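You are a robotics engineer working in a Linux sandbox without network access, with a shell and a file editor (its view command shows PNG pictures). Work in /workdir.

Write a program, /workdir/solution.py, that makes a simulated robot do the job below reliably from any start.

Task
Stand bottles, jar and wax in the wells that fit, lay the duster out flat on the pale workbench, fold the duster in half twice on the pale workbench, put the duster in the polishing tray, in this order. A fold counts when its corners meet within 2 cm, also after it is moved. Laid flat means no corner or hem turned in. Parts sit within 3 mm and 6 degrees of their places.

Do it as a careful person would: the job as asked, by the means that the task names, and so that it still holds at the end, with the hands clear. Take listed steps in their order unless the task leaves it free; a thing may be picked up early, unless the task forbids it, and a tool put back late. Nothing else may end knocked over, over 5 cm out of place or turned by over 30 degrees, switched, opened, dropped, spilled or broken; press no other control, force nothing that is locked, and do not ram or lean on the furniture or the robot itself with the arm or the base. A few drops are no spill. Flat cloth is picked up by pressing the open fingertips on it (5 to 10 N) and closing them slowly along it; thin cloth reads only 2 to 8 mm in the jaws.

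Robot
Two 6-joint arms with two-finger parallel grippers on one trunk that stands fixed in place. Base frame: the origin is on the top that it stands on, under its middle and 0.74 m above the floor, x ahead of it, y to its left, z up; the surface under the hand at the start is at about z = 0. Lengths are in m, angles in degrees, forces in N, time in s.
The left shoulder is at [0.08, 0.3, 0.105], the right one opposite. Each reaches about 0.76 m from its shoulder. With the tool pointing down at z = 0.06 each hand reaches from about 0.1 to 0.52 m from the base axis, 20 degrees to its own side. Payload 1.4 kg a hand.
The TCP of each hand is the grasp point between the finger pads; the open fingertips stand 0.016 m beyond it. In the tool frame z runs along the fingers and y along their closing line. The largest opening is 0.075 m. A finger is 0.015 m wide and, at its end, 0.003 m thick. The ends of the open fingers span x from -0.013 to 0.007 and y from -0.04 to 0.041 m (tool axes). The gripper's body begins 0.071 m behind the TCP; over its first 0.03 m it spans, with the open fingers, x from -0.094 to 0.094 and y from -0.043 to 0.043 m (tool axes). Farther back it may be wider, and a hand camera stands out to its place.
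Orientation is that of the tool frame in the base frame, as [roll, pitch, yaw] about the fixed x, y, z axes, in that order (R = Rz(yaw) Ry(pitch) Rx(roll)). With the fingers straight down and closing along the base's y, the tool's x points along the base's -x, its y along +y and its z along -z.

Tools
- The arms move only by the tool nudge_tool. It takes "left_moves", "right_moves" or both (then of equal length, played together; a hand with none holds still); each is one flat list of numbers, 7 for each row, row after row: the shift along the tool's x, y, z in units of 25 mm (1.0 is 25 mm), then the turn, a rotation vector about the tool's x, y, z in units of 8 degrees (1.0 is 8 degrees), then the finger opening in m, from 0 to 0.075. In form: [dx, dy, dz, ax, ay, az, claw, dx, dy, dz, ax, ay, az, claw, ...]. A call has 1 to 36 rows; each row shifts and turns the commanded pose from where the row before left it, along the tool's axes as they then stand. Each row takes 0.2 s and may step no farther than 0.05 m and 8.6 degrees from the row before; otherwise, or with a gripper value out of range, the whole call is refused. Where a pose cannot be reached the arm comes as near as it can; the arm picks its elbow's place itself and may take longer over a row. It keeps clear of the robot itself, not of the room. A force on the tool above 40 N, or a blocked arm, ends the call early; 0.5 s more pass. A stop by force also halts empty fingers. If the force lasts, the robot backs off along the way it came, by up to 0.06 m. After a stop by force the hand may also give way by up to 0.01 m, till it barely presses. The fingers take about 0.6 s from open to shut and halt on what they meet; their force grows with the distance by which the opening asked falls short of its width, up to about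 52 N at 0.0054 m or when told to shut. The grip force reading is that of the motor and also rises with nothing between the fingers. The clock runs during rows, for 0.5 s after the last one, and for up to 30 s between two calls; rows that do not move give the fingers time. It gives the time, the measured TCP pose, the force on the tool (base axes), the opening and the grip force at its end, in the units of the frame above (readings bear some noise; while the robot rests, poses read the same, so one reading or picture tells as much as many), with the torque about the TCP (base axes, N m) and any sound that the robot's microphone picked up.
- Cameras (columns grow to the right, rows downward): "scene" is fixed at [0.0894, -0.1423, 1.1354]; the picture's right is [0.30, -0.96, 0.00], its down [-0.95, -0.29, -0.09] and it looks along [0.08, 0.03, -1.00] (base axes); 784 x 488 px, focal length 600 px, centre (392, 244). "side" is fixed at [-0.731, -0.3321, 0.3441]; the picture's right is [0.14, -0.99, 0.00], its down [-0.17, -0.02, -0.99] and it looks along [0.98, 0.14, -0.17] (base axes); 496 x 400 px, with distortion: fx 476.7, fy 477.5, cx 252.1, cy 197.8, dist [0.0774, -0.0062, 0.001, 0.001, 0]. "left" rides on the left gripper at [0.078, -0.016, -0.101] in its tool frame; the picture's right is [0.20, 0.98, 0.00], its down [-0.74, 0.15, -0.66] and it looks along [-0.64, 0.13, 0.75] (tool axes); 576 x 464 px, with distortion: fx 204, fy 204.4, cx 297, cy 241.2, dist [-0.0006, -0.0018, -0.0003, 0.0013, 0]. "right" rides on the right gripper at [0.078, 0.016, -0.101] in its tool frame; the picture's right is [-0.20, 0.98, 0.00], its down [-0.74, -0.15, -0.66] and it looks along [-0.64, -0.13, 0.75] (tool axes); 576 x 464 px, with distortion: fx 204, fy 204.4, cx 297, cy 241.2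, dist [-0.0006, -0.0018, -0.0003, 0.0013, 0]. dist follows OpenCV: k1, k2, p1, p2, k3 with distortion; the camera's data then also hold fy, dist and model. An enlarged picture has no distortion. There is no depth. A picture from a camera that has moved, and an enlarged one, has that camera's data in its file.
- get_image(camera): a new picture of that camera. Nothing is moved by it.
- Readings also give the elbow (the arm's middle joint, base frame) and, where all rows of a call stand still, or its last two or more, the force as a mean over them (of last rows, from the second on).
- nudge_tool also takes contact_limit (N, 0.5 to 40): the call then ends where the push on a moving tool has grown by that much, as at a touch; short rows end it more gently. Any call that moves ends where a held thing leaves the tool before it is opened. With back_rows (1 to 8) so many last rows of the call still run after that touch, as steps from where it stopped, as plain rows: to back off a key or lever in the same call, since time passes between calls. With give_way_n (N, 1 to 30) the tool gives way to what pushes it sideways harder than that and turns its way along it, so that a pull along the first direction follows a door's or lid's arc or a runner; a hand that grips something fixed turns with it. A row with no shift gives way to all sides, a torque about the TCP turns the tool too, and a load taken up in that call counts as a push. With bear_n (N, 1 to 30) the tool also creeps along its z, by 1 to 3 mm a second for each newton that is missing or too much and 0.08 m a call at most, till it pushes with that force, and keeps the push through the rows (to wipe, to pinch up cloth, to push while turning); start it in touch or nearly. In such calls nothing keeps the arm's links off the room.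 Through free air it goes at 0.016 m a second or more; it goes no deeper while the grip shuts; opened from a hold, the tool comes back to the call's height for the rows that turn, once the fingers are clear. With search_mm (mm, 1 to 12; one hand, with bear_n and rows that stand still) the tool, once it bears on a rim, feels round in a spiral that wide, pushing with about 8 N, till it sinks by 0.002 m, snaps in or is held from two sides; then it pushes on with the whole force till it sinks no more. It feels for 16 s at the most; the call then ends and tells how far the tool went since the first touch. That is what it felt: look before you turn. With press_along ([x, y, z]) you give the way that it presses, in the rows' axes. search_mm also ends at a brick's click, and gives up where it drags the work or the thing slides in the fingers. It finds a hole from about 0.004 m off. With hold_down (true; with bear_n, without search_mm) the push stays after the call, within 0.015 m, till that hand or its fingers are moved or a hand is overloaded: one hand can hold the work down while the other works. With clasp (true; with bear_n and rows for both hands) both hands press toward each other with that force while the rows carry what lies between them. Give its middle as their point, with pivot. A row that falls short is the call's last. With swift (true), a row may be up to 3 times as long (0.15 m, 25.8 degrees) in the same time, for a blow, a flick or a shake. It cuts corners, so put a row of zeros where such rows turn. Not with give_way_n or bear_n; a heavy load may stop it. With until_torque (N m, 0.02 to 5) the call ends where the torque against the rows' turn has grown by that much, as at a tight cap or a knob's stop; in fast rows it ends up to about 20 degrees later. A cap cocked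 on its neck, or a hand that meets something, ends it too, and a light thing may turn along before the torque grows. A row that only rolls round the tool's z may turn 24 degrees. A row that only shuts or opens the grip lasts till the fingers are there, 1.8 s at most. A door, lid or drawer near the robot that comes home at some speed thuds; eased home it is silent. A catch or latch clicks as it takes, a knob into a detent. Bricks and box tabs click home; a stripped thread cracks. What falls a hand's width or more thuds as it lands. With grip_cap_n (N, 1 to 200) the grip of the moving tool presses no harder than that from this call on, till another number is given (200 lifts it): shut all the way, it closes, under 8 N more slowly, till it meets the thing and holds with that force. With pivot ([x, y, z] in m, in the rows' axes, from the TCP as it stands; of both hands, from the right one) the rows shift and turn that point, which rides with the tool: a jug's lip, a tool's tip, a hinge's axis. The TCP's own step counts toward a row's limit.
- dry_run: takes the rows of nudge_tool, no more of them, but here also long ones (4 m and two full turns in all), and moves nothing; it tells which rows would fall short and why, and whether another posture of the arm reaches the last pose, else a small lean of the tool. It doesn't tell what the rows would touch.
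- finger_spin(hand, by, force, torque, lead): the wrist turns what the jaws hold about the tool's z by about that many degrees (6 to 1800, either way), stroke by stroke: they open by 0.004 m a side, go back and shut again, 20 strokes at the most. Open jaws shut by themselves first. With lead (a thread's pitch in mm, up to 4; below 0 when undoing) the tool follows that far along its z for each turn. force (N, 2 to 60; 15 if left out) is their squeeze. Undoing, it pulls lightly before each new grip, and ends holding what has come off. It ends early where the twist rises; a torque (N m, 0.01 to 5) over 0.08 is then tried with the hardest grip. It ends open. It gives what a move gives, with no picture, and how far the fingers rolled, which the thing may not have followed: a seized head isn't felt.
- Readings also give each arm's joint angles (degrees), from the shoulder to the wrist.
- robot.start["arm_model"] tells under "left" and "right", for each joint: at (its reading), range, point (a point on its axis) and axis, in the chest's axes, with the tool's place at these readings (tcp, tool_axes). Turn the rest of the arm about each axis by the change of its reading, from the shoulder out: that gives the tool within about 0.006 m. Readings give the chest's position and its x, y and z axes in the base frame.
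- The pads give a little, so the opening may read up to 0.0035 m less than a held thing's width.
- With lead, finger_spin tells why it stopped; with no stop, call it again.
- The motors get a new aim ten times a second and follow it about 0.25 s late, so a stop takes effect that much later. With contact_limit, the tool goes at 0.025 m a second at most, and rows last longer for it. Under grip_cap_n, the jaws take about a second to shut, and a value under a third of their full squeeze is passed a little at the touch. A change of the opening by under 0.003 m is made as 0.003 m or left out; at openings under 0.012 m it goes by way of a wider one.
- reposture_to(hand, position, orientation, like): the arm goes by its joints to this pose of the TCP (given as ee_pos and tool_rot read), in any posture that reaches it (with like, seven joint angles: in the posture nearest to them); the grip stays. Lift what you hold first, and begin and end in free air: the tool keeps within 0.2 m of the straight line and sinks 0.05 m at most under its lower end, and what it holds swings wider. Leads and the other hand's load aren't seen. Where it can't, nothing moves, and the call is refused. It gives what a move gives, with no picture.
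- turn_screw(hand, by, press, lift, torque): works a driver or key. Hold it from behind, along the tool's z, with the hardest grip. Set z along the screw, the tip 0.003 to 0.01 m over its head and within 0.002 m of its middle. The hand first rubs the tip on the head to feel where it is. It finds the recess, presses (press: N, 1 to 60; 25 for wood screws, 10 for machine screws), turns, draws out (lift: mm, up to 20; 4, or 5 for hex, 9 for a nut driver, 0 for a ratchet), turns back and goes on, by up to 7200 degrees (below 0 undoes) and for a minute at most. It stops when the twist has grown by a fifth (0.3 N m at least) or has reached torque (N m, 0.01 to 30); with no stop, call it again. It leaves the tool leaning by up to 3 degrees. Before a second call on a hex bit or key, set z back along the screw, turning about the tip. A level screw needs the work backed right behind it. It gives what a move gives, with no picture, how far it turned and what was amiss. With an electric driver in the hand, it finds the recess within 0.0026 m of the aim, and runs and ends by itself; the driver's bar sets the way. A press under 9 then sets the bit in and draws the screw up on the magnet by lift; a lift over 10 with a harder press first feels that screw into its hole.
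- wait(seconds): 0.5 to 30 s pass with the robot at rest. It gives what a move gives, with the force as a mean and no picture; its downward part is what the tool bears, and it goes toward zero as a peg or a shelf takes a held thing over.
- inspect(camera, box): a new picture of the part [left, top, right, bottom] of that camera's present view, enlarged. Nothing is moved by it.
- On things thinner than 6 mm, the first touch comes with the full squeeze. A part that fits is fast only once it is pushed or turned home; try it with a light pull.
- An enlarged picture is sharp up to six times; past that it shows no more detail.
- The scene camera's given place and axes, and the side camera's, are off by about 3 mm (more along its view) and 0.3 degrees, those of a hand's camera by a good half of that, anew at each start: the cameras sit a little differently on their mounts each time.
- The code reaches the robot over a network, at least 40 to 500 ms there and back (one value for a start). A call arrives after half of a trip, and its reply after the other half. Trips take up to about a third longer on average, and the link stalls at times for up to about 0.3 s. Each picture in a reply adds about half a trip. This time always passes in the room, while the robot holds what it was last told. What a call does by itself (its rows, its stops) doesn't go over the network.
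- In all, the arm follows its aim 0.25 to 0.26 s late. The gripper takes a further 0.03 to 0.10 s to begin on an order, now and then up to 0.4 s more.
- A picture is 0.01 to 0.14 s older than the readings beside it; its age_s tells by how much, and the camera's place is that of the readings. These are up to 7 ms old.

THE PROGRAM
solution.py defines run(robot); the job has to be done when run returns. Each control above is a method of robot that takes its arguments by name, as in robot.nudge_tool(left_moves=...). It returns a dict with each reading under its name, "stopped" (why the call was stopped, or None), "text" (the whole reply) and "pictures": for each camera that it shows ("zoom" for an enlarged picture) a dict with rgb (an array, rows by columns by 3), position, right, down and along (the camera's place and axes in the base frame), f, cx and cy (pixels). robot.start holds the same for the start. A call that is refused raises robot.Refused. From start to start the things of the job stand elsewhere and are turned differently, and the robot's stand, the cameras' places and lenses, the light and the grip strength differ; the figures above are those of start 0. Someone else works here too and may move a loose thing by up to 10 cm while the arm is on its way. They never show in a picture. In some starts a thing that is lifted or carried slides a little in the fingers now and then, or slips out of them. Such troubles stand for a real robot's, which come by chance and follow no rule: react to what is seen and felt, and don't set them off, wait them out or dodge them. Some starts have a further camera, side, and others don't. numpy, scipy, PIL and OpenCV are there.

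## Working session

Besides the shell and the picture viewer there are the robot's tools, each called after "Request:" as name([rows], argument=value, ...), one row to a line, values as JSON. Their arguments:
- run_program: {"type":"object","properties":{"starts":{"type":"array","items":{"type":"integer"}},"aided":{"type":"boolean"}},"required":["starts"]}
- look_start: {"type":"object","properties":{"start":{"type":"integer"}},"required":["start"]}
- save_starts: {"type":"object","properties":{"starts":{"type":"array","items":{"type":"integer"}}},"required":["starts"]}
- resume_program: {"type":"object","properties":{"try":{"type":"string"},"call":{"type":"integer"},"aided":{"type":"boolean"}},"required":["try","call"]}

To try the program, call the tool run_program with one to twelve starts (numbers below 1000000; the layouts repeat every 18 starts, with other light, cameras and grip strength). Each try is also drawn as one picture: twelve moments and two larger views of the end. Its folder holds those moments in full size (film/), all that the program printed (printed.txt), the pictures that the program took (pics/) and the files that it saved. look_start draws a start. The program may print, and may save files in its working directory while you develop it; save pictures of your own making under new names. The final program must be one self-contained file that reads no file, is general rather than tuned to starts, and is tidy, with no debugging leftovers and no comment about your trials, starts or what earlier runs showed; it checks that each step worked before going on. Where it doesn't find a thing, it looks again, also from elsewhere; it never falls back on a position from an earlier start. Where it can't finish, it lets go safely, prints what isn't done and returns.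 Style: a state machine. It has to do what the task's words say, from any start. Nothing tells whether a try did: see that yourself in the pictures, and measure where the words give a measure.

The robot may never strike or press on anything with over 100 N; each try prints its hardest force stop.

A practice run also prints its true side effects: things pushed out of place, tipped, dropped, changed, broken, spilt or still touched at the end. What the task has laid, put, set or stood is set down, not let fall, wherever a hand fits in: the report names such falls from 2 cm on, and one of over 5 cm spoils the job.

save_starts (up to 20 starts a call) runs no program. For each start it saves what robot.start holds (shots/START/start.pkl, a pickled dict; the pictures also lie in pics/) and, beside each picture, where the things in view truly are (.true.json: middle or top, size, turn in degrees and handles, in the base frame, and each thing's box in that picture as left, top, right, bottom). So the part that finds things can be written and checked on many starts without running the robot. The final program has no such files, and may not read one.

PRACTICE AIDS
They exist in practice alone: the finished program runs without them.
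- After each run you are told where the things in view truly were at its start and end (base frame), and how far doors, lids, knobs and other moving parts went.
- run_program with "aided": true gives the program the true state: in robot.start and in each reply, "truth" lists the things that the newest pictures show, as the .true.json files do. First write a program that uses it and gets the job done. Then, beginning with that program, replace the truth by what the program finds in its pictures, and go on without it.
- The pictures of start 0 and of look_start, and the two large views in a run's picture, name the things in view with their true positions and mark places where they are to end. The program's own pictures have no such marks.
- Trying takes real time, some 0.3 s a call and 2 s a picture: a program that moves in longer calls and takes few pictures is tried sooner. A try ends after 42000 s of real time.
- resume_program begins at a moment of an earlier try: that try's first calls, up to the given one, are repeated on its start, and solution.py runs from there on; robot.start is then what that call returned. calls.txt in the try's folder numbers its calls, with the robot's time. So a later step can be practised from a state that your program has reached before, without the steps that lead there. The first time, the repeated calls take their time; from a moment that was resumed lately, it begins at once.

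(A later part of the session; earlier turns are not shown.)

```bash
cd /workdir && cat parts/70_hands.py parts/85_fold.py
```

```text
# ---------------------------------------------------------- handling the duster

HOVER, ELBOW_EASY = 0.05, 38


class Pinch:
    """A way to pinch cloth: where the open fingertips come down, and the hand's drift in closing.

    With a step, the finger toward which the hand drifts stands that much higher than the other.
    """

    def __init__(self, arm, spot, yaw, lean, width, drift=(0, 0), step=0.0):
        self.arm, self.spot, self.yaw, self.lean, self.width, self.step = arm, spot, yaw, lean, width, step
        self.R, self.drift = attitude(yaw, lean), vec(drift, 0)
        self.end = spot + self.drift[:2]

    def pose(self, height=0.0, closed=0.0):
        """The tool's pose with the fingertips at a height and closed by a share of the way."""
        R = rot(np.cross(unit(self.drift), UP) * np.degrees(self.step / max(self.width * (1 - closed), 0.02))) @ self.R
        return vec(self.spot, height) + closed * self.drift - R @ FINGERTIP, R

    def postures(self):
        """Joint angles and openings: hovering, set down, and shut."""
        return [(self.arm.joints_for(*self.pose(z, closed)), self.width * (1 - closed)) for z, closed in ((HOVER, 0), (0, 0), (0, 1))]

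    def balls(self):
        return [self.arm.spheres(q, width) for q, width in self.postures]


def closing(width, end=0.0, pace=0.004):
    """Openings, row by row, for pressing, then closing slowly; the last bit is one step, as the gripper needs."""
    return [width] * 10 + list(np.arange(width, max(end, 0.013) - 0.0005, -pace)) + [end] * (1 if end else 4)


def downward(pinches):
    """The way down in the axes of the hands that make these pinches."""
    return unit(sum(pinch.R.T @ -UP for pinch in pinches)).tolist()


class Hands:
    """Pinching, carrying and laying cloth with one arm or both."""

    def __init__(self, room):
        self.room, self.rig = room, room.rig

    def holders(self):
        return [arm for arm in self.rig.arms if arm.holding]

    def pinches(self, arm, spot, yaw, width, drift=(0, 0)):
        """The pinches on a spot that an arm can make, by their lean about the closing line, upright first."""
        for lean in sorted(range(-45, 46, 5), key=abs):
            pinch = Pinch(arm, spot, yaw, lean, width, drift)
            if all(slack(q) > 3 for q, _ in pinch.postures) and all(
                    self.room.clearance(arm, q, w, touching=True, others=False) > 0.004 for q, w in pinch.postures):
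                yield pinch

    @staticmethod
    def apart(both):
        return all(ball_gap(a, b) > 0.028 for a, b in itertools.product(*(pinch.balls for pinch in both)))

    def together(self, left, right):
        """Of the pinches open to the two hands, the most upright two that keep the arms apart, or None."""
        return next(filter(self.apart, sorted(itertools.product(left, right), key=lambda both: sum(p.lean ** 2 for p in both))), None)

    def come_down(self, pinches):
        """Bring the open fingertips to just above the cloth."""
        rig, arms = self.rig, [pinch.arm for pinch in pinches]
        for pinch in pinches:
            self.room.make_way(pinch.arm, [q for q, _ in pinch.postures])
        for pinch in pinches:
            self.room.travel(pinch.arm, pinch.postures[0][0], pinch.width)
        rig.settle(arms, [pinch.pose(HOVER) for pinch in pinches], 0.004)
        if rig.follow(arms, [[pinch.pose(0.025) for pinch in pinches]], step=0.015):
            raise Setback("the fingers met something on their way down")
        rig.settle(arms, [pinch.pose(0.025) for pinch in pinches])
        rig.follow(arms, [[pinch.pose(0.007) for pinch in pinches]], step=0.008)

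    def take(self, pinches):
        """Press the open fingertips on the cloth and close them slowly."""
        self.come_down(pinches)
        self.stroke(pinches, closing(pinches[0].width), 7)
        self.clamp(pinches, 0.008)

    def clamp(self, pinches, lift):
        """Squeeze with the full force, lift a little, and check that there is cloth between the fingers."""
        rig, arms = self.rig, [pinch.arm for pinch in pinches]
        rig.hold(arms, rows=2, grip_cap_n=40)
        rig.rise(arms, lift, grip_cap_n=200)
        for arm, pinch in zip(arms, pinches):
            arm.attitude, arm.holding = (pinch.yaw, pinch.lean), arm.reading("width") > 0.001
        if not all(arm.holding for arm in arms):
            self.undo(pinches)
            rig.rise(arms, 0.04)
            raise Setback("a pinch took no cloth")

    def press(self, pinches, shares, widths, force):
        """Bear on the bench while the hands go through shares of their drift, with these openings."""
        arms = [pinch.arm for pinch in pinches]
        heights = [(p + R @ FINGERTIP)[2] for p, R in (arm.aimed() for arm in arms)]
        paths = [[pinch.arm.joints_for(*pinch.pose(z, share)) for share in shares] for pinch, z in zip(pinches, heights)]
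        return self.rig.play(arms, paths, widths, bear_n=force, press_along=downward(pinches))

    def stroke(self, pinches, widths, force):
        """Bear on the bench while the opening runs through the widths and the hands drift along."""
        widths = np.array(widths)
        for _ in range(4):
            if not self.press(pinches, 1 - widths / pinches[0].width, widths, force):
                break
            widths = widths[abs(widths - np.mean([pinch.arm.reading("width") for pinch in pinches])).argmin():]

    def undo(self, pinches):
        """Undo pinches on the bench: the opening fingers spread the gathered cloth again."""
        width = pinches[0].width
        self.rig.follow([pinch.arm for pinch in pinches], [[pinch.pose(0.006, 1) for pinch in pinches]], step=0.008)
        self.stroke(pinches, [0.0] * 8 + list(np.arange(0.013, width, 0.004)) + [width] * 2, 5)
        for pinch in pinches:
            pinch.arm.holding = False

    def push(self, pinches):
        """Slide lying cloth under the open fingertips, as far as the pinches drift."""
        self.come_down(pinches)
        steps = np.linspace(0, 1, 3 + int(np.linalg.norm(pinches[0].drift) / 0.008))
        self.press(pinches, vec([0] * 9, steps, 1, 1), None, 5)
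        self.rig.rise([pinch.arm for pinch in pinches], 0.04)

    def let_go(self, arms, width=0.03):
        self.rig.hold(arms, width, 2)
        for arm in arms:
            arm.holding = False
        self.rig.rise(arms, 0.04)

    def pose(self, arm, tip, roll, lean, liked=0):
        """The pose with the fingertips at a place whose outward pitch is nearest to the liked one."""
        for pitch in sorted(range(-30, 100, 2), key=lambda pitch: abs(pitch - liked)):
            R = rot_z(arm.bearing(tip)) @ rot_y(-pitch) @ attitude(roll, lean)
            q = arm.joints_for(tip - R @ FINGERTIP, R)
            if slack(q) > 4 and q[2] > ELBOW_EASY and self.room.clearance(arm, q, 0.0, touching=True, others=False) > 0.004:
                return tip - R @ FINGERTIP, R
        raise Setback(f"the {arm.name} hand cannot get to {np.round(tip, 2)}")

    def course(self, arms, stations):
        """The arms' poses, a short way apart, through stations that give (x, y, z, yaw, lean) for each fingertip."""
        stops = np.array([[vec(at[:3], wrap(at[3] - arm.bearing(at)), at[4]) for arm, at in zip(arms, station)]
                          for station in stations])
        poses = []
        for last, move in zip(stops, np.diff(stops, axis=0)):
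            count = int(1 + max(np.linalg.norm(move[:, :3], axis=1).max() / 0.05, abs(move[:, 3]).max() / 15))
            for k in range(1, count + 1):
                poses.append(self.poses(arms, last + move * k / count))
        return poses

    def poses(self, arms, stop):
        """Poses for (x, y, z, roll, lean) of each hand; two hands pitch as far as it takes to keep them apart."""
        for pitch in range(0, 61, 6):
            poses = [self.pose(arm, at[:3], np.clip(at[3], -105, 105), at[4], pitch) for arm, at in zip(arms, stop)]
            if len(arms) == 1 or self.gap([arm.joints_for(*pose) for arm, pose in zip(arms, poses)]) > 0.025:
                return poses
        raise Setback("the arms would meet")

    def gap(self, joints, width=0.0):
        return ball_gap(*(arm.spheres(q, width) for arm, q in zip(self.rig.arms, joints)))

    def carry(self, arms, stations, step=0.03):
        paths = lines(arms, self.course(arms, [[vec(arm.tip(), arm.attitude) for arm in arms], *stations]), step, 6)
        if len(arms) == 1:
            self.room.make_way(arms[0], paths[0][::3])
        self.run(arms, paths)
        for arm, at in zip(arms, stations[-1]):
            arm.attitude = at[3:]

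    def run(self, arms, paths, **options):
        stopped = self.rig.play(arms, paths, **options)
        for arm in arms:
            arm.holding = arm.holding and arm.reading("width") > 0.001
        if stopped or not all(arm.holding for arm in arms):
            raise Setback(stopped or "the duster slipped out of the fingers")

    def shake(self, arms, times):
        """Jerk the hanging cloth up and down so that its tangles drop out."""
        poses = [arm.aimed() for arm in arms]
        drops = (0.06, 0.0) * times + (0.0,) * 4
        self.run(arms, [[arm.joints_for(p - drop * UP, R) for drop in drops] for arm, (p, R) in zip(arms, poses)], swift=True)


# ------------------------------------------- folding the duster and putting it away

HALF, HEM_DEPTH, PACKET = SIDE / 2, 0.03, 0.002
STRIP_X, FOLD_EDGE_Y = 0.215, 0.01
ROLLING, STEADY, FREE, FIXED = (3, 4, 14), (3, 8, 4), (10, 10, 10), (0.01, 0.01, 0.01)


def is_flat(outline):
    return outline.share > 0.92 and Sheet(outline).fits(SIDE, SIDE, 0.012, 0.012, 0.009)


def is_strip(outline):
    return Sheet(outline).fits(SIDE, HALF, 0.012, 0.009, 0.01)


def is_packet(outline):
    return Sheet(outline).fits(HALF, HALF, 0.016, 0.012, 0.012)


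class Wish:
    """Where a hand's fingertips are to be, and the tool axes liked there.

    Give tells how readily the hand turns away from these: about the vertical, the closing line and the tool's x.
    """

    def __init__(self, arm, place, R, width=0.0, give=ROLLING):
        self.arm, self.place, self.R, self.width, self.give = arm, place, R, width, np.array(give, float)

    def pitched(self, angle):
        """The turns that swing the fingertips outward by about that angle."""
        turn = self.R.T @ vec(toward(self.arm.bearing(self.place) - 90), 0) * angle
        return vec(0, turn[1], turn[0]) / self.give * (self.give > 1)

    def pose(self, turns):
        a, b, c = turns * self.give
        R = rot_z(a) @ self.R @ rot_y(b) @ rot_x(c)
        return self.place - R @ FINGERTIP, R


def grant(room, stations):
    """For each station's wishes, the nearest poses that the arms can take side by side."""
    def lacks(wishes, turns):
        parts, balls = [], []
        for wish, own in zip(wishes, turns.reshape(-1, 3)):
            q = wish.arm.joints_for(*wish.pose(own))
            gap = room.clearance(wish.arm, q, wish.width, touching=True, others=False)
            parts += [6 - np.minimum(q - JOINT_LOW, JOINT_HIGH - q), 7 - 1000 * gap]
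            balls.append(wish.arm.spheres(q, wish.width))
        return np.maximum(vec(*parts, 32 - 1000 * ball_gap(*balls) if len(balls) == 2 else 0), 0)

    def best(wishes, firsts):
        fits = [least_squares(lambda x: vec(x - 5, 3 * lacks(wishes, x - 5)), first + 5, max_nfev=60, xtol=1e-4, ftol=1e-3)
                for first in firsts]
        return min(fits, key=lambda fit: fit.cost).x - 5

    course, turns, random = [], None, np.random.default_rng(0)
    for wishes in stations:
        if turns is not None:
            turns = best(wishes, [turns])
        if turns is None or lacks(wishes, turns).max() > 1:
            turns = best(wishes, [vec(*(wish.pitched(angle) for wish in wishes)) + random.normal(0, 1, 3 * len(wishes))
                                  for angle in range(0, 56, 5)])
        if lacks(wishes, turns).max() > 3:
            raise Setback(f"the hands cannot get to {np.round(wishes[0].place, 2)}")
        course.append([wish.pose(own) for wish, own in zip(wishes, turns.reshape(-1, 3))])
    return course


class Folder:
    """Folds the duster by lifting it along the line of the fold and laying it down, and draws it into the tray."""

    def __init__(self, hands):
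        self.hands, self.room, self.rig = hands, hands.room, hands.rig
        self.side = self.room.open_side
        self.near, self.far = self.rig.arms[::self.side]

    def fold_sheet(self, outline):
        """The first fold: it leaves a strip that lies across the robot's front with its open edge away."""
        hands, arms = self.hands, self.rig.arms
        right, left = Sheet(outline).ends(vec(0, 1))
        along = unit(left - right)
        spots = outline.on_check_line(left - 0.015 * along, -along), outline.on_check_line(right + 0.015 * along, along)
        turn, span = heading(spots[0] - spots[1]) - 90, dist(*spots) + 0.004
        pinches = hands.together(*(hands.pinches(arm, spot, turn - 90 * arm.side, PINCH) for arm, spot in zip(arms, spots)))
        if pinches is None:
            raise Setback("the middles of the duster's sides are out of reach")
        hands.take(pinches)
        hands.carry(arms, [bar(np.mean(spots, 0), 0.19, span, (-90, 90), turn)], 0.02)
        stations = (0.29, 0.19), (0.3, 0.16), (0.12, 0.07), (0.05, 0.025), (0, 0.008)
        hands.carry(arms, [bar(vec(STRIP_X + x, 0.025 * self.side), z, span, (-90, 90)) for x, z in stations])
        hands.let_go(arms, 0.02)

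    def come_over(self, pinch, height):
        """Bring a hand over its spot, from the side if the other already holds the cloth and has to tilt away."""
        arm, other = pinch.arm, self.rig.other(pinch.arm)
        approach, neighbour = [(0, 0.065)], []
        if other.holding:
            place = vec(other.tip()[:2], 0.025)
            aside = grant(self.room, [[Wish(other, place, upright(other.attitude[0])),
                                       Wish(arm, vec(pinch.spot, 0.012), pinch.R, pinch.width, FIXED)]])[0][0]
            other.follow([aside], step=0.015)
            other.settle(*aside)
            approach, neighbour = [(0, 0.05), (0.03, 0.07), (0.08, 0.09)], [Wish(other, place, aside[1], give=FIXED)]
        wishes = [Wish(arm, vec(pinch.spot + [0, arm.side * y], z), pinch.R, pinch.width, FREE) for y, z in approach]
        first, *rest = [poses[0] for poses in grant(self.room, [[wish, *neighbour] for wish in wishes])[::-1]]
        self.room.travel(arm, arm.joints_for(*first), pinch.width)
        if arm.follow([*rest, pinch.pose(height)], step=0.015):
            raise Setback("the fingers met something on their way down")
        arm.settle(*pinch.pose(height))

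    def upright_pinch(self, arm, spot, yaw, width, **options):
        for lean in sorted(range(-12, 13, 3), key=abs):
            pinch = Pinch(arm, spot, yaw, lean, width, **options)
            if slack(arm.joints_for(*pinch.pose(0.022))) > 3:
                return pinch
        raise Setback(f"the {arm.name} hand cannot stand upright on the duster")

    def ruck(self, pinch, strokes):
        """Take both layers: strokes make them stand up between the fingers, which then close clear of the bench."""
        hands, arm = self.hands, pinch.arm
        self.come_over(pinch, 0.017)
        for end in strokes:
            arm.hold(OPEN, 3)
            arm.follow([pinch.pose(0.0065)], step=0.008)
            hands.stroke([pinch], closing(OPEN, end, 0.005), 8)
            arm.follow([pinch.pose(0.023)] * 2, step=0.008)
        for aside in (0.005, -0.01, 0.005, 0):
            widths = vec(np.arange(arm.width - 0.004, 0.0125, -0.004), 0, 0, 0)
            arm.hold(widths, len(widths))
            hands.clamp([pinch], 0.0)
            if arm.reading("width") < 0.005 or not aside:
                break
            arm.hold(0.025, 2)
            arm.shift(vec(0, aside, 0))

    def grip_hem(self, pinch):
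        """Take an edge of the packet, one finger on the bench and one on the cloth."""
        self.come_over(pinch, 0.022)
        pinch.arm.follow([pinch.pose(0.011)], step=0.008)
        self.hands.stroke([pinch], closing(pinch.width), 6)
        self.hands.clamp([pinch], 0.012)

    def abreast(self, x, span, stations, near_give=ROLLING):
        """The poses of both hands, one behind the other along x, for stations (y, z, opening)."""
        hands = [(arm, x + span / 2, near_give) if arm is self.near else (arm, x - span / 2, ROLLING) for arm in self.rig.arms]
        return grant(self.room, [[Wish(arm, vec(own_x, self.side * y, z), upright(0), width, give) for arm, own_x, give in hands]
                                 for y, z, width in stations])

    def release(self, course, width):
        """Open the fingers while moving on, so that the held edge drops ahead."""
        arms = self.rig.arms
        paths = lines(arms, course, 0.006, 7.5)
        self.rig.play(arms, paths, np.minimum(0.013 + 0.01 * np.arange(len(paths[0])), width))
        for arm in arms:
            arm.holding = False

    def fold_strip(self, outline):
        """The second fold: it leaves a packet with the new fold toward the tray."""
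        arms = self.rig.arms
        closed, loose = Sheet(outline).ends(vec(1, 0))
        across = unit(loose - closed)
        outer = self.upright_pinch(self.near, loose - 0.018 * across, heading(across), OPEN)
        inner = self.upright_pinch(self.far, closed + 0.022 * across, heading(across), OPEN)
        (x, y), span = (outer.spot + inner.spot) / 2 * [1, self.side], dist(outer.spot, inner.spot) + 0.003
        lift = [(y, z, 0) for z in (0.04, 0.08, 0.13, 0.175)]
        out = [(0.1, 0.175, 0), (0.18, 0.172, 0), (0.265, 0.168, 0)]
        lay = [(0.26, 0.153, 0), (0.17, 0.128, 0), (0.11, 0.09, 0), (0.06, 0.045, 0), (0.025, 0.015, 0)]
        leave = [(0.01, 0.02, 0.03), (-0.02, 0.022, 0.03), (-0.045, 0.028, 0.03), (-0.05, 0.07, 0.03)]
        course = self.abreast(x, span, lift + out + lay + leave, STEADY)
        self.ruck(inner, (0.045, 0.022))
        self.ruck(outer, (0.022,))
        for poses, step in ((course[:4] + course[3:4] * 3, 0.02), (course[4:7] + course[6:7] * 3, 0.025), (course[7:-4], 0.017)):
            self.hands.run(arms, lines(arms, poses, step, 7.5))
        self.release(course[-4:], 0.03)

    def loading_place(self, sheet):
        """Where the tray stands to take the packet, and the x of the middle of its free floor there."""
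        yaw = self.room.tray.yaw + wrap(90 - self.room.tray.yaw, 180)
        offset = (rot_z(yaw)[:2, :2] @ FREE_FLOOR)[0]
        return vec(0.3 - 0.6 * offset, sheet.ends(vec(0, self.side))[0][1] - 0.155 * self.side, yaw), 0.3 + 0.4 * offset

    def misplacement(self, sheet):
        """The way from where the packet lies to where both hands best reach its fold and the tray can come alongside."""
        return vec(self.loading_place(sheet)[1] - sheet.middle[0], self.side * FOLD_EDGE_Y - sheet.ends(vec(0, self.side))[0][1])

    def push_packet(self, sheet):
        pinch = next(self.hands.pinches(self.near, sheet.middle, 0, OPEN, self.misplacement(sheet)), None)
        if pinch is None:
            raise Setback("the folded duster is out of reach")
        self.hands.push([pinch])

    def draw_into_tray(self, outline):
        """Take the packet by its fold, draw it over the rim, and lay it on the tray's floor."""
        corners = Sheet(outline).corners
        inner, outer = sorted(corners[np.argsort(self.side * corners[:, 1])[:2]], key=lambda corner: corner[0])
        along, width = unit(outer - inner), HEM_DEPTH + 0.007
        inward = self.side * toward(heading(along) + 90)
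        pinches = [self.upright_pinch(arm, outline.edge_from(place, inward) + (HEM_DEPTH - width / 2) * inward, heading(along),
                                      width, drift=inward * width / 2, step=PACKET)
                   for arm, place in ((self.near, outer - 0.021 * along), (self.far, inner + 0.021 * along))]
        (x, y), span = (pinches[0].end + pinches[1].end) / 2 * [1, self.side], dist(pinches[0].end, pinches[1].end) + 0.002
        goal_x, end = self.room.tray.to_base(vec(FREE_FLOOR, 0))[:2] * [1, self.side] - [0, 0.068]
        lift = self.abreast(x, span, [(y + 0.003, 0.03, 0), (y + 0.01, 0.06, 0)])
        draw = [(stop, 0.065, 0) for stop in np.linspace(y - 0.03, end + 0.03, 5)] + [(end + 0.008, 0.04, 0), (end, 0.024, 0)]
        course = self.abreast(goal_x, span, draw + [(end - 0.01, 0.034, 0.026), (end - 0.02, 0.05, 0.026), (end - 0.02, 0.09, 0.026)])
        for pinch in pinches:
            self.grip_hem(pinch)
        self.hands.run(self.rig.arms, lines(self.rig.arms, lift + course[:-3], 0.015, 7.5))
        self.release(course[-3:], 0.026)
```

```bash
cd /workdir && cat parts/80_spread.py parts/90_job.py
```

```text
# --------------------------------------------------------- spreading the duster

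PINCH, TAUT, NEAR_HEM = 0.05, 0.37, 0.145


def bar(middle, z, span, yaws, turn=0.0, leans=(0, 0)):
    """A station for both hands, a span apart on a line that is turned from the y axis."""
    return [vec(middle + side * span / 2 * toward(90 + turn), z, yaw + turn, lean)
            for side, yaw, lean in zip((1, -1), yaws, leans)]


class Pair:
    """Two pinches and the way on which they lift the cloth until it hangs across the robot's front."""

    def __init__(self, pinches, turn, centre_y):
        self.pinches, self.turn, self.centre_y = pinches, turn, centre_y
        self.yaws = [pinch.yaw - turn for pinch in pinches]
        line = pinches[0].end - pinches[1].end
        self.span = np.linalg.norm(line) - 0.004
        middle, goal, slant = pinches[1].end + line / 2, vec(0.37, centre_y), wrap(heading(line) - 90)
        self.lift = [bar(middle + (goal - middle) * t, 0.06 + 0.2 * t, self.span, [y + (turn - slant) * (1 - t) for y in self.yaws],
                         slant * (1 - t), [pinch.lean * (1 - t) for pinch in pinches]) for t in np.linspace(0, 1, 5)]

    def at(self, x, z):
        return bar(vec(x, self.centre_y), z, self.span, self.yaws)


class Spreader:
    """Gets the duster flat by lifting it again and again by two tips of its outline and laying it out."""

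    def __init__(self, hands):
        self.hands, self.room, self.rig = hands, hands.room, hands.rig
        self.random = np.random.default_rng(0)
        self.centre_y = 0.03 * self.room.open_side
        self.laid_outward = False

    def tip_pinches(self, arm, outline, tip, turn):
        """The pinches that an arm can make at a tip, each with its cost."""
        options = []
        for yaw, cost in ((-90, 0), (-45, 0.5), (0, 0.7), (45, 1.2)):
            yaw = turn + arm.side * yaw
            spot, closing = outline.spot(tip, yaw, PINCH), toward(yaw + 90)
            if spot is not None:
                drift = PINCH / 2 * np.clip(2 * closing @ toward(tip.inward), -1, 1) * closing
                options += [(cost + abs(pinch.lean) / 30 + dist(spot, tip.place) / 0.02, pinch)
                            for pinch in self.hands.pinches(arm, spot, yaw, PINCH, drift)]
        return options

    def plan_pair(self, outline, stretch):
        """The best way for the two hands to take a stretch by its ends, or None."""
        hands, options = self.hands, []
        for tips in (stretch.ends, stretch.ends[::-1]):
            turn = wrap(heading(tips[0].place - tips[1].place) - 90)
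            if abs(turn) < 110:
                choices = [self.tip_pinches(arm, outline, tip, turn) for arm, tip in zip(self.rig.arms, tips)]
                cost = abs(turn) / 45 + 2 * (outline.share > 0.8) * (stretch.outward @ toward(turn) > 0)
                options += [(a + b + cost, turn, left, right) for (a, left), (b, right) in itertools.product(*choices)]
        options = (option for option in sorted(options, key=lambda option: option[0]) if hands.apart(option[2:]))
        for _, turn, *pinches in itertools.islice(options, 4):
            pair = Pair(pinches, turn, self.centre_y)
            try:
                hands.course(self.rig.arms, [[vec(p.end, 0.01, p.yaw, p.lean) for p in pinches], *pair.lift, pair.at(0.24, 0.03)])
                return pair
            except Setback:
                continue
        return None

    def step(self, outline):
        """Lift and lay the duster once, in the way that promises most."""
        def merit(stretch):
            return stretch.merit - 2 * self.laid_outward * stretch.outward[0] + self.random.normal(0, 0.2)

        for stretch in sorted(outline.stretches(), key=merit, reverse=True)[:10]:
            pair = self.plan_pair(outline, stretch)
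            if pair:
                self.laid_outward = False
                flipped = stretch.outward @ toward(pair.turn) > 0
                self.hands.take(pair.pinches)
                self.hang(pair)
                if flipped and outline.share > 0.7 and pair.span > 0.28:
                    return self.lay_outward(pair)
                return self.lay_inward(pair, not flipped and pair.span > 0.26)
        self.laid_outward = False
        return self.toss(outline)

    def hang(self, pair):
        """Lift the cloth, draw it taut between the hands, and shake it out."""
        hands, arms = self.hands, self.rig.arms
        hands.carry(arms, [*pair.lift, pair.at(0.43, 0.42)])
        reached = pair.span
        while reached > pair.span - 0.015 and pair.span < TAUT:
            pair.span += 0.025
            hands.carry(arms, [pair.at(0.43, 0.42)])
            reached = dist(arms[0].tip(), arms[1].tip())
        pair.span = reached + 0.004
        hands.carry(arms, [pair.at(0.43, 0.42)])
        hands.shake(arms, 3)

    def lay_outward(self, pair):
        """Lay the cloth away from the robot, which leaves its free hem flat and near."""
        end = min(self.room.front - 0.04, 0.56)
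        stations = (0.29, 0.36), (0.28, 0.325), (0.42, 0.25), (end, 0.1), (end, 0.02)
        self.hands.carry(self.rig.arms, [pair.at(*station) for station in stations])
        self.hands.let_go(self.rig.arms)
        self.laid_outward = True

    def lay_inward(self, pair, gently):
        """Draw the cloth toward the robot, over the bench's edge if there is one, which opens what is folded under."""
        hands, arms, front = self.hands, self.rig.arms, self.room.front
        end = NEAR_HEM + PINCH + 0.008
        stations = [(front + 0.06, 0.35), (front + 0.07, 0.2), (front - 0.05, 0.1), (front - 0.15, 0.06)]
        if front > 0.64:
            stations = [(0.63, 0.36), (0.63, 0.325), (0.42, 0.21)]
        hands.carry(arms, [pair.at(*station) for station in (*stations, (end + 0.07, 0.045))])
        landing = gently and hands.together(*(
            hands.pinches(arm, at[:2] - drift, at[3], PINCH, drift) for arm, at, pinch in zip(arms, pair.at(end, 0), pair.pinches)
            for drift in [(rot_z(-pair.turn) @ pinch.drift)[:2]]))
        if landing:
            self.land(landing)
        else:
            hands.carry(arms, [pair.at(end, 0.015)])
            hands.let_go(arms)

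    def land(self, pinches):
        """Set held corners down so that they point the right way, unroll them, and draw the hem straight."""
        rig, arms = self.rig, self.rig.arms

        def pose(pinch, back, z, tilt):
            poses = ((vec(pinch.end + [back, 0], z) - R @ FINGERTIP, R) for R in (rot_y(t) @ pinch.R for t in range(tilt, -1, -4)))
            return next((pose for pose in poses if slack(pinch.arm.joints_for(*pose)) > 2), pinch.pose(z, 1))

        stations = (0.022, 0.035, 28), (0.012, 0.01, 28), (0, 0.007, 0)
        self.hands.run(arms, lines(arms, [[pose(pinch, *station) for pinch in pinches] for station in stations], 0.01, 5))
        self.hands.undo(pinches)
        rig.follow(arms, [[(p + [-0.015, arm.side * 0.008, 0], R) for arm in arms for p, R in [arm.aimed()]]], step=0.005,
                   bear_n=5, press_along=downward(pinches))
        rig.rise(arms, 0.04)
        overhang = NEAR_HEM + SIDE + 0.008 - self.room.front
        if overhang > 0.004:
            self.draw_in(vec(-overhang, -0.4 * overhang * self.room.open_side))

    def draw_in(self, way):
        """Slide the flat cloth toward the robot, where the bench is too short for it."""
        both = self.hands.together(*(
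            [pinch for yaw in (0, -45, -90) for pinch in self.hands.pinches(
                arm, vec(NEAR_HEM + 0.05, self.centre_y + arm.side * 0.12), arm.side * yaw, 0.04, way)] for arm in self.rig.arms))
        if both:
            self.hands.push(both)

    def toss(self, outline):
        """Lift the duster with one hand, shake it out, and lay it down between the arms."""
        hands, side = self.hands, 1 if outline.middle[1] > -0.1 * self.room.open_side else -1
        arm = self.rig.arms[side < 0]
        room_for_fingers = np.minimum(outline.depth[outline.mask], 0.03) + np.minimum(self.room.grid.read(self.room.clutter_gap, outline.cells), 0.1) / 3
        merits = room_for_fingers + self.random.uniform(0, 0.006, len(outline.cells))
        pinches = (pinch for spot in outline.cells[np.argsort(-merits)[:4000:40]] for turn in (0, 45, -45, 90, -90)
                   for pinch in hands.pinches(arm, spot, arm.bearing(spot) + turn, 0.06))
        pinch = next(pinches, None)
        if pinch is None:
            raise Setback("no place on the duster is within reach")
        hands.take([pinch])
        roll, start = pinch.yaw - arm.bearing(pinch.spot), pinch.spot
        raised = arm.axis[:2] + max(arm.radius(start), 0.3) * toward(arm.bearing(start))

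        def station(place, z):
            return [vec(place, z, arm.bearing(place) + roll, 0)]

        swing = [arm.axis[:2] + 0.42 * toward(angle) for angle in np.linspace(arm.bearing(start), -50 * side, 5)]
        hands.carry([arm], [[vec(start, 0.12, pinch.yaw, pinch.lean)], station(raised, 0.33), *(station(place, 0.55) for place in swing)])
        hands.shake([arm], 3)
        hands.carry([arm], [station(vec(0.33, self.centre_y + y * side), z) for y, z in ((-0.12, 0.5), (-0.11, 0.3), (0.14, 0.03))])
        hands.let_go([arm])


# ------------------------------------------------------------ the state machine

class Job:
    """The states of the job; each does one step, checks what it finds, and names the state that follows."""

    def __init__(self, robot):
        self.rig, self.tray = Rig(robot), Tray(make_containers())
        self.room = Room(self.rig, self.tray)
        self.hands = Hands(self.room)
        self.spreader = self.folder = self.home = None

    def look(self):
        ys = sorted(y * self.room.open_side for y in (-0.17, 0.3))
        return see_duster(self.room, (0.1, ys[0]), (min(self.room.front, 0.56), ys[1]))

    def survey(self):
        rig, room, tray = self.rig, self.room, self.tray
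        scene = rig.picture("scene")
        room.survey(scene)
        if tray.find(scene) < 0.3:
            room.clear_view(patch((0.1, -0.25), (0.55, 0.25)))
            raise Setback("the tray is not to be seen")
        tray.find_containers(scene)
        find_containers(room)
        self.home = vec(tray.middle, tray.yaw)
        return "calibrate"

    def calibrate(self):
        for arm in self.rig.arms:
            if not arm.calibrated:
                find_tray(self.room)
                calibrate(self.room, arm)
        return "stand_containers"

    def stand_containers(self):
        find_containers(self.room)
        if all(map(self.tray.seated, self.tray.containers)):
            return "park_tray"
        errand = next_errand(self.room)
        if errand:
            errand.run()
        else:
            slide_tray(self.room, vec(0.28, 0, self.tray.yaw + 20 * (dist(self.tray.middle, (0.28, 0)) < 0.02)))
        return "stand_containers"

    def park_tray(self):
        room, tray = self.room, self.tray
        if not room.open_side:
            room.open_side = 1 if search_duster(room).middle[1] > 0 else -1
            self.spreader, self.folder = Spreader(self.hands), Folder(self.hands)
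        find_tray(room)
        slide_tray(room, vec(0.28, -0.295 * room.open_side, tray.yaw + wrap(90 - tray.yaw, 180)))
        return "fetch_duster"

    def fetch_duster(self):
        rim = search_duster(self.room).rim
        if abs(rim[:, 1].mean() - self.spreader.centre_y) > 0.17:
            self.spreader.toss(see_duster(self.room, rim.min(0) - 0.02, rim.max(0) + 0.02, level=0.015))
        return "spread_duster"

    def spread_duster(self):
        outline = self.look()
        if abs(outline.rim[:, 1].mean() - self.spreader.centre_y) > 0.22:
            return "fetch_duster"
        if is_flat(outline):
            return "fold_once"
        self.spreader.step(outline)
        return "spread_duster"

    def fold_once(self):
        outline = self.look()
        if not is_flat(outline):
            return "spread_duster"
        self.folder.fold_sheet(outline)
        return "fold_again"

    def fold_again(self):
        outline = self.look()
        if not is_strip(outline):
            return "spread_duster"
        self.folder.fold_strip(outline)
        return "bring_tray"

    def bring_tray(self):
        outline = self.look()
        if not is_packet(outline):
            return "park_tray"
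        sheet = Sheet(outline)
        if (abs(self.folder.misplacement(sheet)) > (0.03, 0.04)).any():
            self.folder.push_packet(sheet)
            return "bring_tray"
        find_tray(self.room)
        slide_tray(self.room, self.folder.loading_place(sheet)[0], 0.008)
        return "stow_duster"

    def stow_duster(self):
        outline = self.look()
        if not is_packet(outline) or self.tray.gap(outline.rim).min() == 0:
            return "return_tray"
        if dist(self.folder.loading_place(Sheet(outline))[0][:2], self.tray.middle) > 0.02:
            return "bring_tray"
        self.folder.draw_into_tray(outline)
        return "return_tray"

    def return_tray(self):
        room, tray = self.room, self.tray
        find_containers(room)
        outline = see_duster(room, tray.outline().min(0)[:2], tray.outline().max(0)[:2], level=FLOOR + 0.004)
        tray.cloth = tray.to_local(np.column_stack([outline.rim, 0 * outline.rim[:, 0]]))[:, :2]
        if not is_packet(outline) or (abs(tray.cloth) > TRAY_INNER + 0.002).any():
            return "park_tray"
        if dist(tray.middle, self.home[:2]) > 0.02 or abs(wrap(tray.yaw - self.home[2])) > 6:
            slide_tray(room, self.home, 0.015)
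            return "return_tray"
        return "done" if all(map(tray.seated, tray.containers)) else "stand_containers"

    def let_go(self):
        """Bring what the hands hold down to the bench, open them, and raise them."""
        rig, held = self.rig, self.hands.holders()
        if held and max(arm.tip()[2] for arm in held) > 0.05:
            middle = np.mean([arm.tip()[:2] for arm in held], 0)
            way = np.clip(middle, (0.2, -0.1), (0.33, 0.1)) - middle
            with contextlib.suppress(Setback):
                self.hands.carry(held, [[vec(arm.tip()[:2] + way, 0.04, *arm.attitude) for arm in held]])
            with contextlib.suppress(Setback):
                rig.rise(held, 0.04 - min(arm.tip()[2] for arm in held), contact_limit=15)
        low = [arm for arm in rig.arms if arm in held or arm.tip()[2] < 0.04]
        if low:
            with contextlib.suppress(Setback):
                self.hands.let_go(low)


# For each state: how often it may be entered, and what is not done if the job ends there.
STATES = {"survey": (3, "nothing is done"),
          "calibrate": (4, "nothing is done"),
          "stand_containers": (16, "the containers are not all in their wells"),
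          "park_tray": (8, "the duster is not laid flat, folded or put away"),
          "fetch_duster": (12, "the duster is not laid flat, folded or put away"),
          "spread_duster": (40, "the duster is not laid flat, folded or put away"),
          "fold_once": (8, "the duster is not folded or put away"),
          "fold_again": (8, "the duster is not folded twice or put away"),
          "bring_tray": (14, "the duster is not in the tray"),
          "stow_duster": (6, "the duster is not in the tray"),
          "return_tray": (10, "the tray is not back in its place")}


def run(robot):
    job, state, entered = Job(robot), "survey", dict.fromkeys(STATES, 0)
    while state != "done":
        entered[state] += 1
        if entered[state] > STATES[state][0]:
            print("Not finished:", STATES[state][1])
            return
        try:
            state = getattr(job, state)()
        except (Setback, robot.Refused) as trouble:
            print(f"{state}: {trouble}")
            job.let_go()
```

```bash
cd /workdir && cat parts/10_base.py parts/20_arm.py
```

```text
"""Stand four containers in their wells, spread and fold a duster, and put it in the tray."""
import contextlib
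import functools
import itertools

import cv2
import numpy as np
from scipy import ndimage
from scipy.optimize import least_squares

# ------------------------------------------------------------------ geometry

UP = np.array([0.0, 0.0, 1.0])


class Setback(Exception):
    """A step did not work out; the state machine decides what follows."""


def vec(*parts):
    return np.hstack(parts).astype(float)


def unit(v):
    v = np.asarray(v, float)
    return v / (np.linalg.norm(v) + 1e-12)


def dist(a, b):
    return float(np.linalg.norm(np.asarray(a, float) - b))


def wrap(angle, period=360.0):
    return (angle + period / 2) % period - period / 2


def heading(v):
    return float(np.degrees(np.arctan2(v[1], v[0])))


def toward(angle):
    return np.array([np.cos(np.radians(angle)), np.sin(np.radians(angle))])


def rot_x(angle):
    c, s = np.cos(np.radians(angle)), np.sin(np.radians(angle))
    return np.array([[1, 0, 0], [0, c, -s], [0, s, c]])


def rot_y(angle):
    c, s = np.cos(np.radians(angle)), np.sin(np.radians(angle))
    return np.array([[c, 0, s], [0, 1, 0], [-s, 0, c]])


def rot_z(angle):
    c, s = np.cos(np.radians(angle)), np.sin(np.radians(angle))
    return np.array([[c, -s, 0], [s, c, 0], [0, 0, 1]])


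def rot(vector):
    """Rotation matrix of a rotation vector in degrees."""
    return cv2.Rodrigues(np.radians(np.asarray(vector, float)))[0]


def rotvec(R):
    """Rotation vector of a rotation matrix, in degrees."""
    axis = np.array([R[2, 1] - R[1, 2], R[0, 2] - R[2, 0], R[1, 0] - R[0, 1]]) / 2
    sine = np.linalg.norm(axis)
    return axis * np.degrees(np.arctan2(sine, (np.trace(R) - 1) / 2)) / max(sine, 1e-12)


def upright(yaw):
    """Tool pointing straight down, its camera looking along the heading yaw."""
    return rot_z(yaw) @ np.diag([-1.0, 1.0, -1.0])


def leaning(yaw, lean, lean_heading):
    """As upright, with the fingertips swung out by lean toward lean_heading."""
    return rot_z(lean_heading) @ rot_y(-lean) @ upright(yaw - lean_heading)


def attitude(yaw, lean):
    """Tool axes for a yaw and a lean about the closing line, which keeps the two fingertips level."""
    return leaning(yaw, lean, yaw)


def patch(low, high, count=7):
    """Points spread over a rectangle of the bench."""
    return np.array([vec(x, y, 0) for x in np.linspace(low[0], high[0], count) for y in np.linspace(low[1], high[1], count)])


# ------------------------------------------------------------------- cameras

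def project(cam, points):
    d = np.asarray(points, float) - cam["position"]
    z = np.maximum(d @ cam["along"], 1e-4)
    x, y = d @ cam["right"] / z, d @ cam["down"] / z
    if cam.get("dist") is not None:
        k1, k2, p1, p2, k3 = cam["dist"]
        xs, ys = np.clip(x, -2, 2), np.clip(y, -2, 2)
        r2 = xs * xs + ys * ys
        gain = 1 + r2 * (k1 + r2 * (k2 + r2 * k3))
        x, y = (x * gain + 2 * p1 * xs * ys + p2 * (r2 + 2 * xs * xs),
                y * gain + p1 * (r2 + 2 * ys * ys) + 2 * p2 * xs * ys)
    return np.stack([cam["f"] * x + cam["cx"], cam.get("fy", cam["f"]) * y + cam["cy"]], -1)


def in_picture(cam, pixels, border=0):
    rows, cols = cam["rgb"].shape[:2]
    return ((pixels > border) & (pixels < [cols - border, rows - border])).all(-1)


def sample(image, pixels):
    """Image values at pixel places given in an array of any shape."""
    shape = pixels.shape[:-1]
    flat = (pixels.reshape(-1, 2) - 0.5).astype(np.float32)
    count = len(flat)
    flat = np.vstack([flat, np.zeros((1000 - count % 1000, 2), np.float32)]).reshape(-1, 1000, 2)
    values = cv2.remap(image, flat[..., 0], flat[..., 1], cv2.INTER_LINEAR, borderMode=cv2.BORDER_REPLICATE)
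    return values.reshape(-1, *image.shape[2:])[:count].reshape(*shape, *image.shape[2:])


def carried(cam, R, shift):
    """The camera after the rigid motion x -> R x + shift."""
    return dict(cam, position=R @ cam["position"] + shift,
                right=R @ cam["right"], down=R @ cam["down"], along=R @ cam["along"])


def nudged(cam, change, pivot):
    """The camera shifted (mm) and turned (degrees) about a pivot."""
    R = rot(change[3:])
    return carried(cam, R, pivot - R @ pivot + change[:3] / 1000)


class Grid:
    """A top-down raster of part of the bench; rows run along x, columns along y."""

    def __init__(self, low, high, cell):
        self.low, self.cell = np.array(low, float), cell
        self.shape = tuple(np.ceil((np.array(high) - low) / cell).astype(int))

    def places(self):
        return self.place(np.moveaxis(np.indices(self.shape), 0, -1))

    def place(self, index):
        return self.low + np.asarray(index) * self.cell

    def index(self, place):
        return (np.asarray(place)[..., :2] - self.low) / self.cell

    def read(self, raster, place):
        i = np.clip(np.rint(self.index(place)).astype(int), 0, np.array(self.shape) - 1)
        return raster[i[..., 0], i[..., 1]]

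    def picture(self, cam, z=0.0):
        """The camera's picture laid on the plane z, and which cells it covers."""
        points = np.dstack([self.places(), np.full(self.shape, z)])
        pixels = project(cam, points)
        shrink = self.cell * cam["f"] / max(cam["position"][2], 0.1)
        rgb = cv2.GaussianBlur(cam["rgb"], (0, 0), 0.4 * shrink) if shrink > 1.5 else cam["rgb"]
        return sample(rgb, pixels), in_picture(cam, pixels, 1)


# ---------------------------------------------------------------------- arms

UPPER_ARM, FOREARM, FOREARM_BEND, WRIST = 0.264, 0.2523, 13.76, 0.0738
WRIST_TO_TCP = np.array([0.044, 0.0, 0.1667])
FINGERTIP = np.array([-0.003, 0.0, 0.016])
JOINT_LOW = np.array([-140.0, -80.0, 26.0, -83.0, -80.0, -113.0])
JOINT_HIGH = np.array([140.0, 112.0, 168.0, 83.0, 80.0, 113.0])
OPEN = 0.075
# Spread of the errors that an arm is calibrated for: joint zeros (degrees), base shift (mm),
# base tilt (degrees), elbow sag (degrees per metre of lever), camera mount (mm, degrees).
ERROR_SPREAD = vec([0.4, 0.5, 1.0, 3, 2.5, 3], [10, 8, 3], [0.25, 0.25], [2.0], [1.7] * 3, [0.2] * 3)


def chain(axis, q):
    """TCP, tool axes and the places of shoulder, elbow, wrist and hand for joint angles q."""
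    turn = rot_z(q[0])
    shoulder = axis + 0.02 * turn[:, 0]
    elbow = shoulder + UPPER_ARM * turn @ rot_y(q[1])[:, 2]
    wrist = elbow + FOREARM * turn @ rot_y(q[1] + q[2] - FOREARM_BEND)[:, 2]
    pitch = turn @ rot_y(q[1] + q[2] + q[3])
    hand = wrist + WRIST * pitch[:, 2]
    R = pitch @ rot_x(q[4]) @ rot_z(q[5])
    return hand + R @ WRIST_TO_TCP, R, (shoulder, elbow, wrist, hand)


def solve_chain(axis, p, R):
    """Joint angles for a pose; where it is too far, the elbow's angle lies beyond its limit."""
    hand = p - R @ WRIST_TO_TCP - axis
    yaw = heading(hand)
    local = rot_z(-yaw) @ R
    swing = np.degrees(np.arcsin(np.clip(-local[1, 2], -1, 1)))
    pitch = wrap(heading([local[2, 2], local[0, 2]]) - 120) + 120
    roll = heading((rot_x(-swing) @ rot_y(-pitch) @ local)[:, 0])
    out, up = vec(np.hypot(hand[0], hand[1]) - 0.02, hand[2]) - WRIST * toward(pitch)[::-1]
    cosine = (out ** 2 + up ** 2 - UPPER_ARM ** 2 - FOREARM ** 2) / (2 * UPPER_ARM * FOREARM)
    bend = np.degrees(np.arccos(np.clip(cosine, -1, 1))) - 200 * max(cosine - 1, 0)
    shoulder = heading([up, out]) - heading(vec(UPPER_ARM, 0) + FOREARM * toward(bend))
    return vec(yaw, shoulder, bend + FOREARM_BEND, pitch - shoulder - bend - FOREARM_BEND, swing, roll)


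def slack(q):
    """Degrees that the nearest joint has left to its limit."""
    return float(min((q - JOINT_LOW).min(), (JOINT_HIGH - q).min()))


class Arm:
    """One arm, commanded in true poses; its calibration turns them into motor poses."""

    def __init__(self, rig, name):
        self.rig, self.name = rig, name
        self.side = 1 if name == "left" else -1
        self.axis = np.array([0.06, 0.3 * self.side, 0.105])
        self.errors = np.zeros(len(ERROR_SPREAD))
        self.sightings = []
        self.calibrated = self.holding = self.fell_short = False
        self.attitude = 0.0, 0.0
        self.width = min(self.reading("width"), OPEN)
        self.aim = p, R = self.motor_pose()
        self.camera = carried(rig.reply["pictures"][name], R.T, -R.T @ p)
        self.rest = None, None

    def reading(self, what):
        return self.rig.reply[f"{self.name}_{what}"]

    def motor_pose(self):
        roll, pitch, yaw = self.reading("tool_rot")
        return vec(self.reading("ee_pos")), rot_z(yaw) @ rot_y(pitch) @ rot_x(roll)

    def motor_joints(self, pose=None):
        return solve_chain(self.axis, *(pose or self.motor_pose()))

    def bearing(self, place):
        return heading(np.asarray(place)[:2] - self.axis[:2])

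    def radius(self, place):
        return dist(np.asarray(place)[:2], self.axis[:2])

    @staticmethod
    def joint_errors(q, errors):
        lever = FOREARM * np.sin(np.radians(q[1] + q[2] - FOREARM_BEND)) + 0.1 * np.sin(np.radians(q[1:4].sum()))
        return errors[:6] + vec(0, 0, errors[11] * (lever - 0.25), 0, 0, 0)

    def true_pose(self, q, errors=None):
        errors = self.errors if errors is None else errors
        p, R, _ = chain(self.axis, q + self.joint_errors(q, errors))
        tilt = rot(vec(errors[9:11], 0))
        return self.axis + tilt @ (p - self.axis) + errors[6:9] / 1000, tilt @ R

    def joints_for(self, p, R):
        untilt = rot(vec(-self.errors[9:11], 0))
        q = solve_chain(self.axis, self.axis + untilt @ (p - self.errors[6:9] / 1000 - self.axis), untilt @ R)
        return q - self.joint_errors(q, self.errors)

    def pose(self):
        return self.true_pose(self.motor_joints())

    def aimed(self):
        return self.true_pose(self.motor_joints(self.aim))

    def tip(self):
        p, R = self.pose()
        return p + R @ FINGERTIP

    def raised(self, height):
        """The aimed pose with the fingertips higher, pitched outward if the arm needs that."""
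        p, R = self.aimed()
        tip, across = p + R @ FINGERTIP + height * UP, vec(toward(self.bearing(p) - 90), 0)
        poses = [(tip - axes @ FINGERTIP, axes) for axes in (rot(across * pitch) @ R for pitch in range(0, 31, 2))]
        return max(poses, key=lambda pose: min(slack(self.joints_for(*pose)), 2))

    def true_camera(self, cam, q, errors=None):
        """A picture of this hand's camera with the camera put where it truly was."""
        errors = self.errors if errors is None else errors
        p0, R0, _ = chain(self.axis, q)
        p, R = self.true_pose(q, errors)
        turn = R @ rot(errors[15:18]) @ R0.T
        offset = R0.T @ (cam["position"] - p0) + errors[12:15] / 1000
        return carried(cam, turn, p + R @ offset - turn @ cam["position"])

    def learn(self, cam, q, seen, covariance):
        """Add a measured place of the hand camera and fit the arm's errors to all so far."""
        bare = [{k: c[k] for k in ("position", "right", "down", "along")} for c in (cam, seen)]
        weight = np.linalg.inv(np.linalg.cholesky(covariance + np.diag([0.6] * 3 + [0.04] * 3)))
        self.sightings.append((bare[0], q, bare[1], weight))
        self.errors = least_squares(self.misfit, self.errors, loss="soft_l1", f_scale=2.0,
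                                    x_scale=ERROR_SPREAD).x

    def misfit(self, errors):
        parts = [errors / ERROR_SPREAD]
        for cam, q, seen, weight in self.sightings:
            model = self.true_camera(cam, q, errors)
            turn = sum(np.outer(model[k], seen[k]) for k in ("right", "down", "along"))
            parts.append(weight @ vec(1000 * (model["position"] - seen["position"]), rotvec(turn)))
        return np.concatenate(parts)

    def spheres(self, q, width):
        """Centres and radii of balls that enclose the arm; the fingers' ten come first."""
        p, R = self.true_pose(q)
        shoulder, elbow, wrist, hand = chain(self.axis, q)[2]
        crank = elbow + 0.06 * rot_z(q[0]) @ rot_y(q[1] + q[2] - 90)[:, 2]
        finger = [(-0.003, 0.002, 0.008, 0.008), (-0.012, 0.005, -0.012, 0.014), (-0.008, 0.01, -0.036, 0.015),
                  (-0.04, 0.01, -0.035, 0.016), (-0.078, 0.01, -0.05, 0.016)]
        balls = [(x, s * (width / 2 + y), z, r) for x, y, z, r in finger for s in (-1, 1)]
        balls += [(x, y, -0.08, 0.026) for x in (-0.02, -0.07) for y in (-0.02, 0.02)]
        balls += [(0.085, -0.016 * self.side, -0.105, 0.02), (0.035, 0, -0.115, 0.015), (-0.044, 0, -0.12, 0.035)]
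        balls = np.array(balls)
        motor = hand - 0.066 * rot_z(q[0]) @ rot_y(q[1:4].sum())[:, 0]
        links = [motor, hand, wrist, elbow, crank]
        links += [a + (b - a) * t for a, b in ((shoulder, elbow), (crank, wrist)) for t in (0.25, 0.5, 0.75)]
        return (np.vstack([p + balls[:, :3] @ R.T, links]),
                vec(balls[:, 3], 0.043, 0.045, 0.05, 0.055, 0.045, [0.04] * 6))

    def resting_spheres(self):
        if self.rest[0] is not self.aim:
            self.rest = self.aim, self.spheres(self.motor_joints(self.aim), OPEN)
        return self.rest[1]

    def sweep(self, q0, q1):
        """Joint angles, one set for each row, along a straight line in joint space."""
        poses = [chain(self.axis, q0 + (q1 - q0) * k / 8)[:2] for k in range(9)]
        longest = max(max(dist(a[0], b[0]) / 0.044, np.linalg.norm(rotvec(a[1].T @ b[1])) / 8)
                      for a, b in zip(poses, poses[1:]))
        count = int(max(1, np.ceil(8 * longest)))
        return [q0 + (q1 - q0) * k / count for k in range(1, count + 1)]

    def rows(self, path, widths):
        rows, (p0, R0) = [], self.aim
        for q, self.width in zip(path, widths):
            p1, R1, _ = chain(self.axis, q)
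            rows += vec(R0.T @ (p1 - p0) / 0.025, rotvec(R0.T @ R1) / 8, self.width).tolist()
            p0, R0 = p1, R1
        return rows

    def note_aim(self, path, options):
        """Keep track of the commanded pose, which a stop or a press leaves off the path's end."""
        text, (now, axes) = self.rig.reply["text"], self.motor_pose()
        p, R = chain(self.axis, path[-1])[:2]
        if "the measured one" in text:
            p, R = now, axes
        elif self.rig.reply["stopped"] or "search_mm" in options:
            p, R = now, min((chain(self.axis, q) for q in path), key=lambda pose: dist(pose[0], now))[1]
        elif "bear_n" in options:
            p = vec(p[:2], now[2])
        self.aim, self.fell_short = (p, R), f"{self.name} hand out of reach" in text and dist(p, now) > 0.015

    def play(self, path, width=None, **options):
        return self.rig.play([self], [path], width, **options)

    def follow(self, poses, **options):
        return self.rig.follow([self], [[pose] for pose in poses], **options)

    def shift(self, by, **options):
        return self.rig.shift([self], by, **options)

    def hold(self, width=None, rows=1, **options):
        return self.rig.hold([self], width, rows, **options)

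    def settle(self, p, R):
        self.rig.settle([self], [(p, R)])


def lines(arms, stations, step, turn):
    """For each arm the joint angles, row by row, along straight lines through its poses."""
    paths, last = [[] for _ in arms], [arm.aimed() for arm in arms]
    for poses in stations:
        moves = [(p1 - p0, rotvec(R0.T @ R1)) for (p0, R0), (p1, R1) in zip(last, poses)]
        count = int(np.ceil(max(max(np.linalg.norm(d) / step, np.linalg.norm(w) / turn, 1) for d, w in moves)))
        for arm, path, (p, R), (d, w) in zip(arms, paths, last, moves):
            path += [arm.joints_for(p + d * k / count, R @ rot(w * k / count)) for k in range(1, count + 1)]
        last = poses
    return paths


class Rig:
    """The robot's calls, with the last readings kept."""

    def __init__(self, robot):
        self.robot, self.reply = robot, robot.start
        self.scene = robot.start["pictures"]["scene"]
        self.arms = [Arm(self, "left"), Arm(self, "right")]

    def other(self, arm):
        return self.arms[arm is self.arms[0]]

    def play(self, arms, paths, width=None, **options):
        """Run joint paths of equal length together; gives why they were stopped, or None."""
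        if any(min(map(slack, path)) < min(slack(arm.motor_joints(arm.aim)), 0) - 2 for arm, path in zip(arms, paths)):
            raise Setback("a pose on the way is out of reach")
        widths = [np.broadcast_to(arm.width if width is None else width, len(paths[0])) for arm in arms]
        for first in range(0, len(paths[0]), 36):
            parts = [path[first:first + 36] for path in paths]
            moves = {f"{arm.name}_moves": arm.rows(part, w[first:]) for arm, part, w in zip(arms, parts, widths)}
            self.reply = self.robot.nudge_tool(**moves, **options)
            for arm, part in zip(arms, parts):
                arm.note_aim(part, options)
            if self.reply["stopped"]:
                return self.reply["stopped"]
        return "a hand fell short of its pose" if any(arm.fell_short for arm in arms) else None

    def follow(self, arms, stations, step=0.04, turn=7.5, **options):
        return self.play(arms, lines(arms, stations, step, turn), **options)

    def shift(self, arms, by, **options):
        return self.follow(arms, [[(p + by, R) for p, R in (arm.aimed() for arm in arms)]], **options)

    def rise(self, arms, height, **options):
        return self.follow(arms, [[arm.raised(height) for arm in arms]], step=0.015, **options)

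    def hold(self, arms, width=None, rows=1, **options):
        """Stand still, with a new opening if one is given."""
        return self.play(arms, [[arm.motor_joints(arm.aim)] * rows for arm in arms], width, **options)

    def settle(self, arms, poses, within=0.001):
        """Take out what the soft joints leave between the tools and their poses."""
        for _ in range(3):
            if all(dist(p, now) < within and np.linalg.norm(rotvec(axes.T @ R)) < 700 * within
                   for (p, R), (now, axes) in zip(poses, (arm.pose() for arm in arms))):
                break
            for arm in arms:
                arm.aim = arm.motor_pose()
            if self.follow(arms, [poses]):
                break

    def picture(self, camera):
        return self.robot.get_image(camera=camera)["pictures"][camera]

    def close_up(self, camera, view, points, pad=4):
        """An enlarged picture of the part of a view that holds the points."""
        size = np.array(view["rgb"].shape[1::-1])
        pixels = project(view, points)
        low = np.clip(pixels.min(0) - pad, 0, size - 24)
        high = np.clip(pixels.max(0) + pad, low + 24, size)
        return self.robot.inspect(camera=camera, box=[int(v) for v in (*low, *high)])["pictures"]["zoom"]
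```

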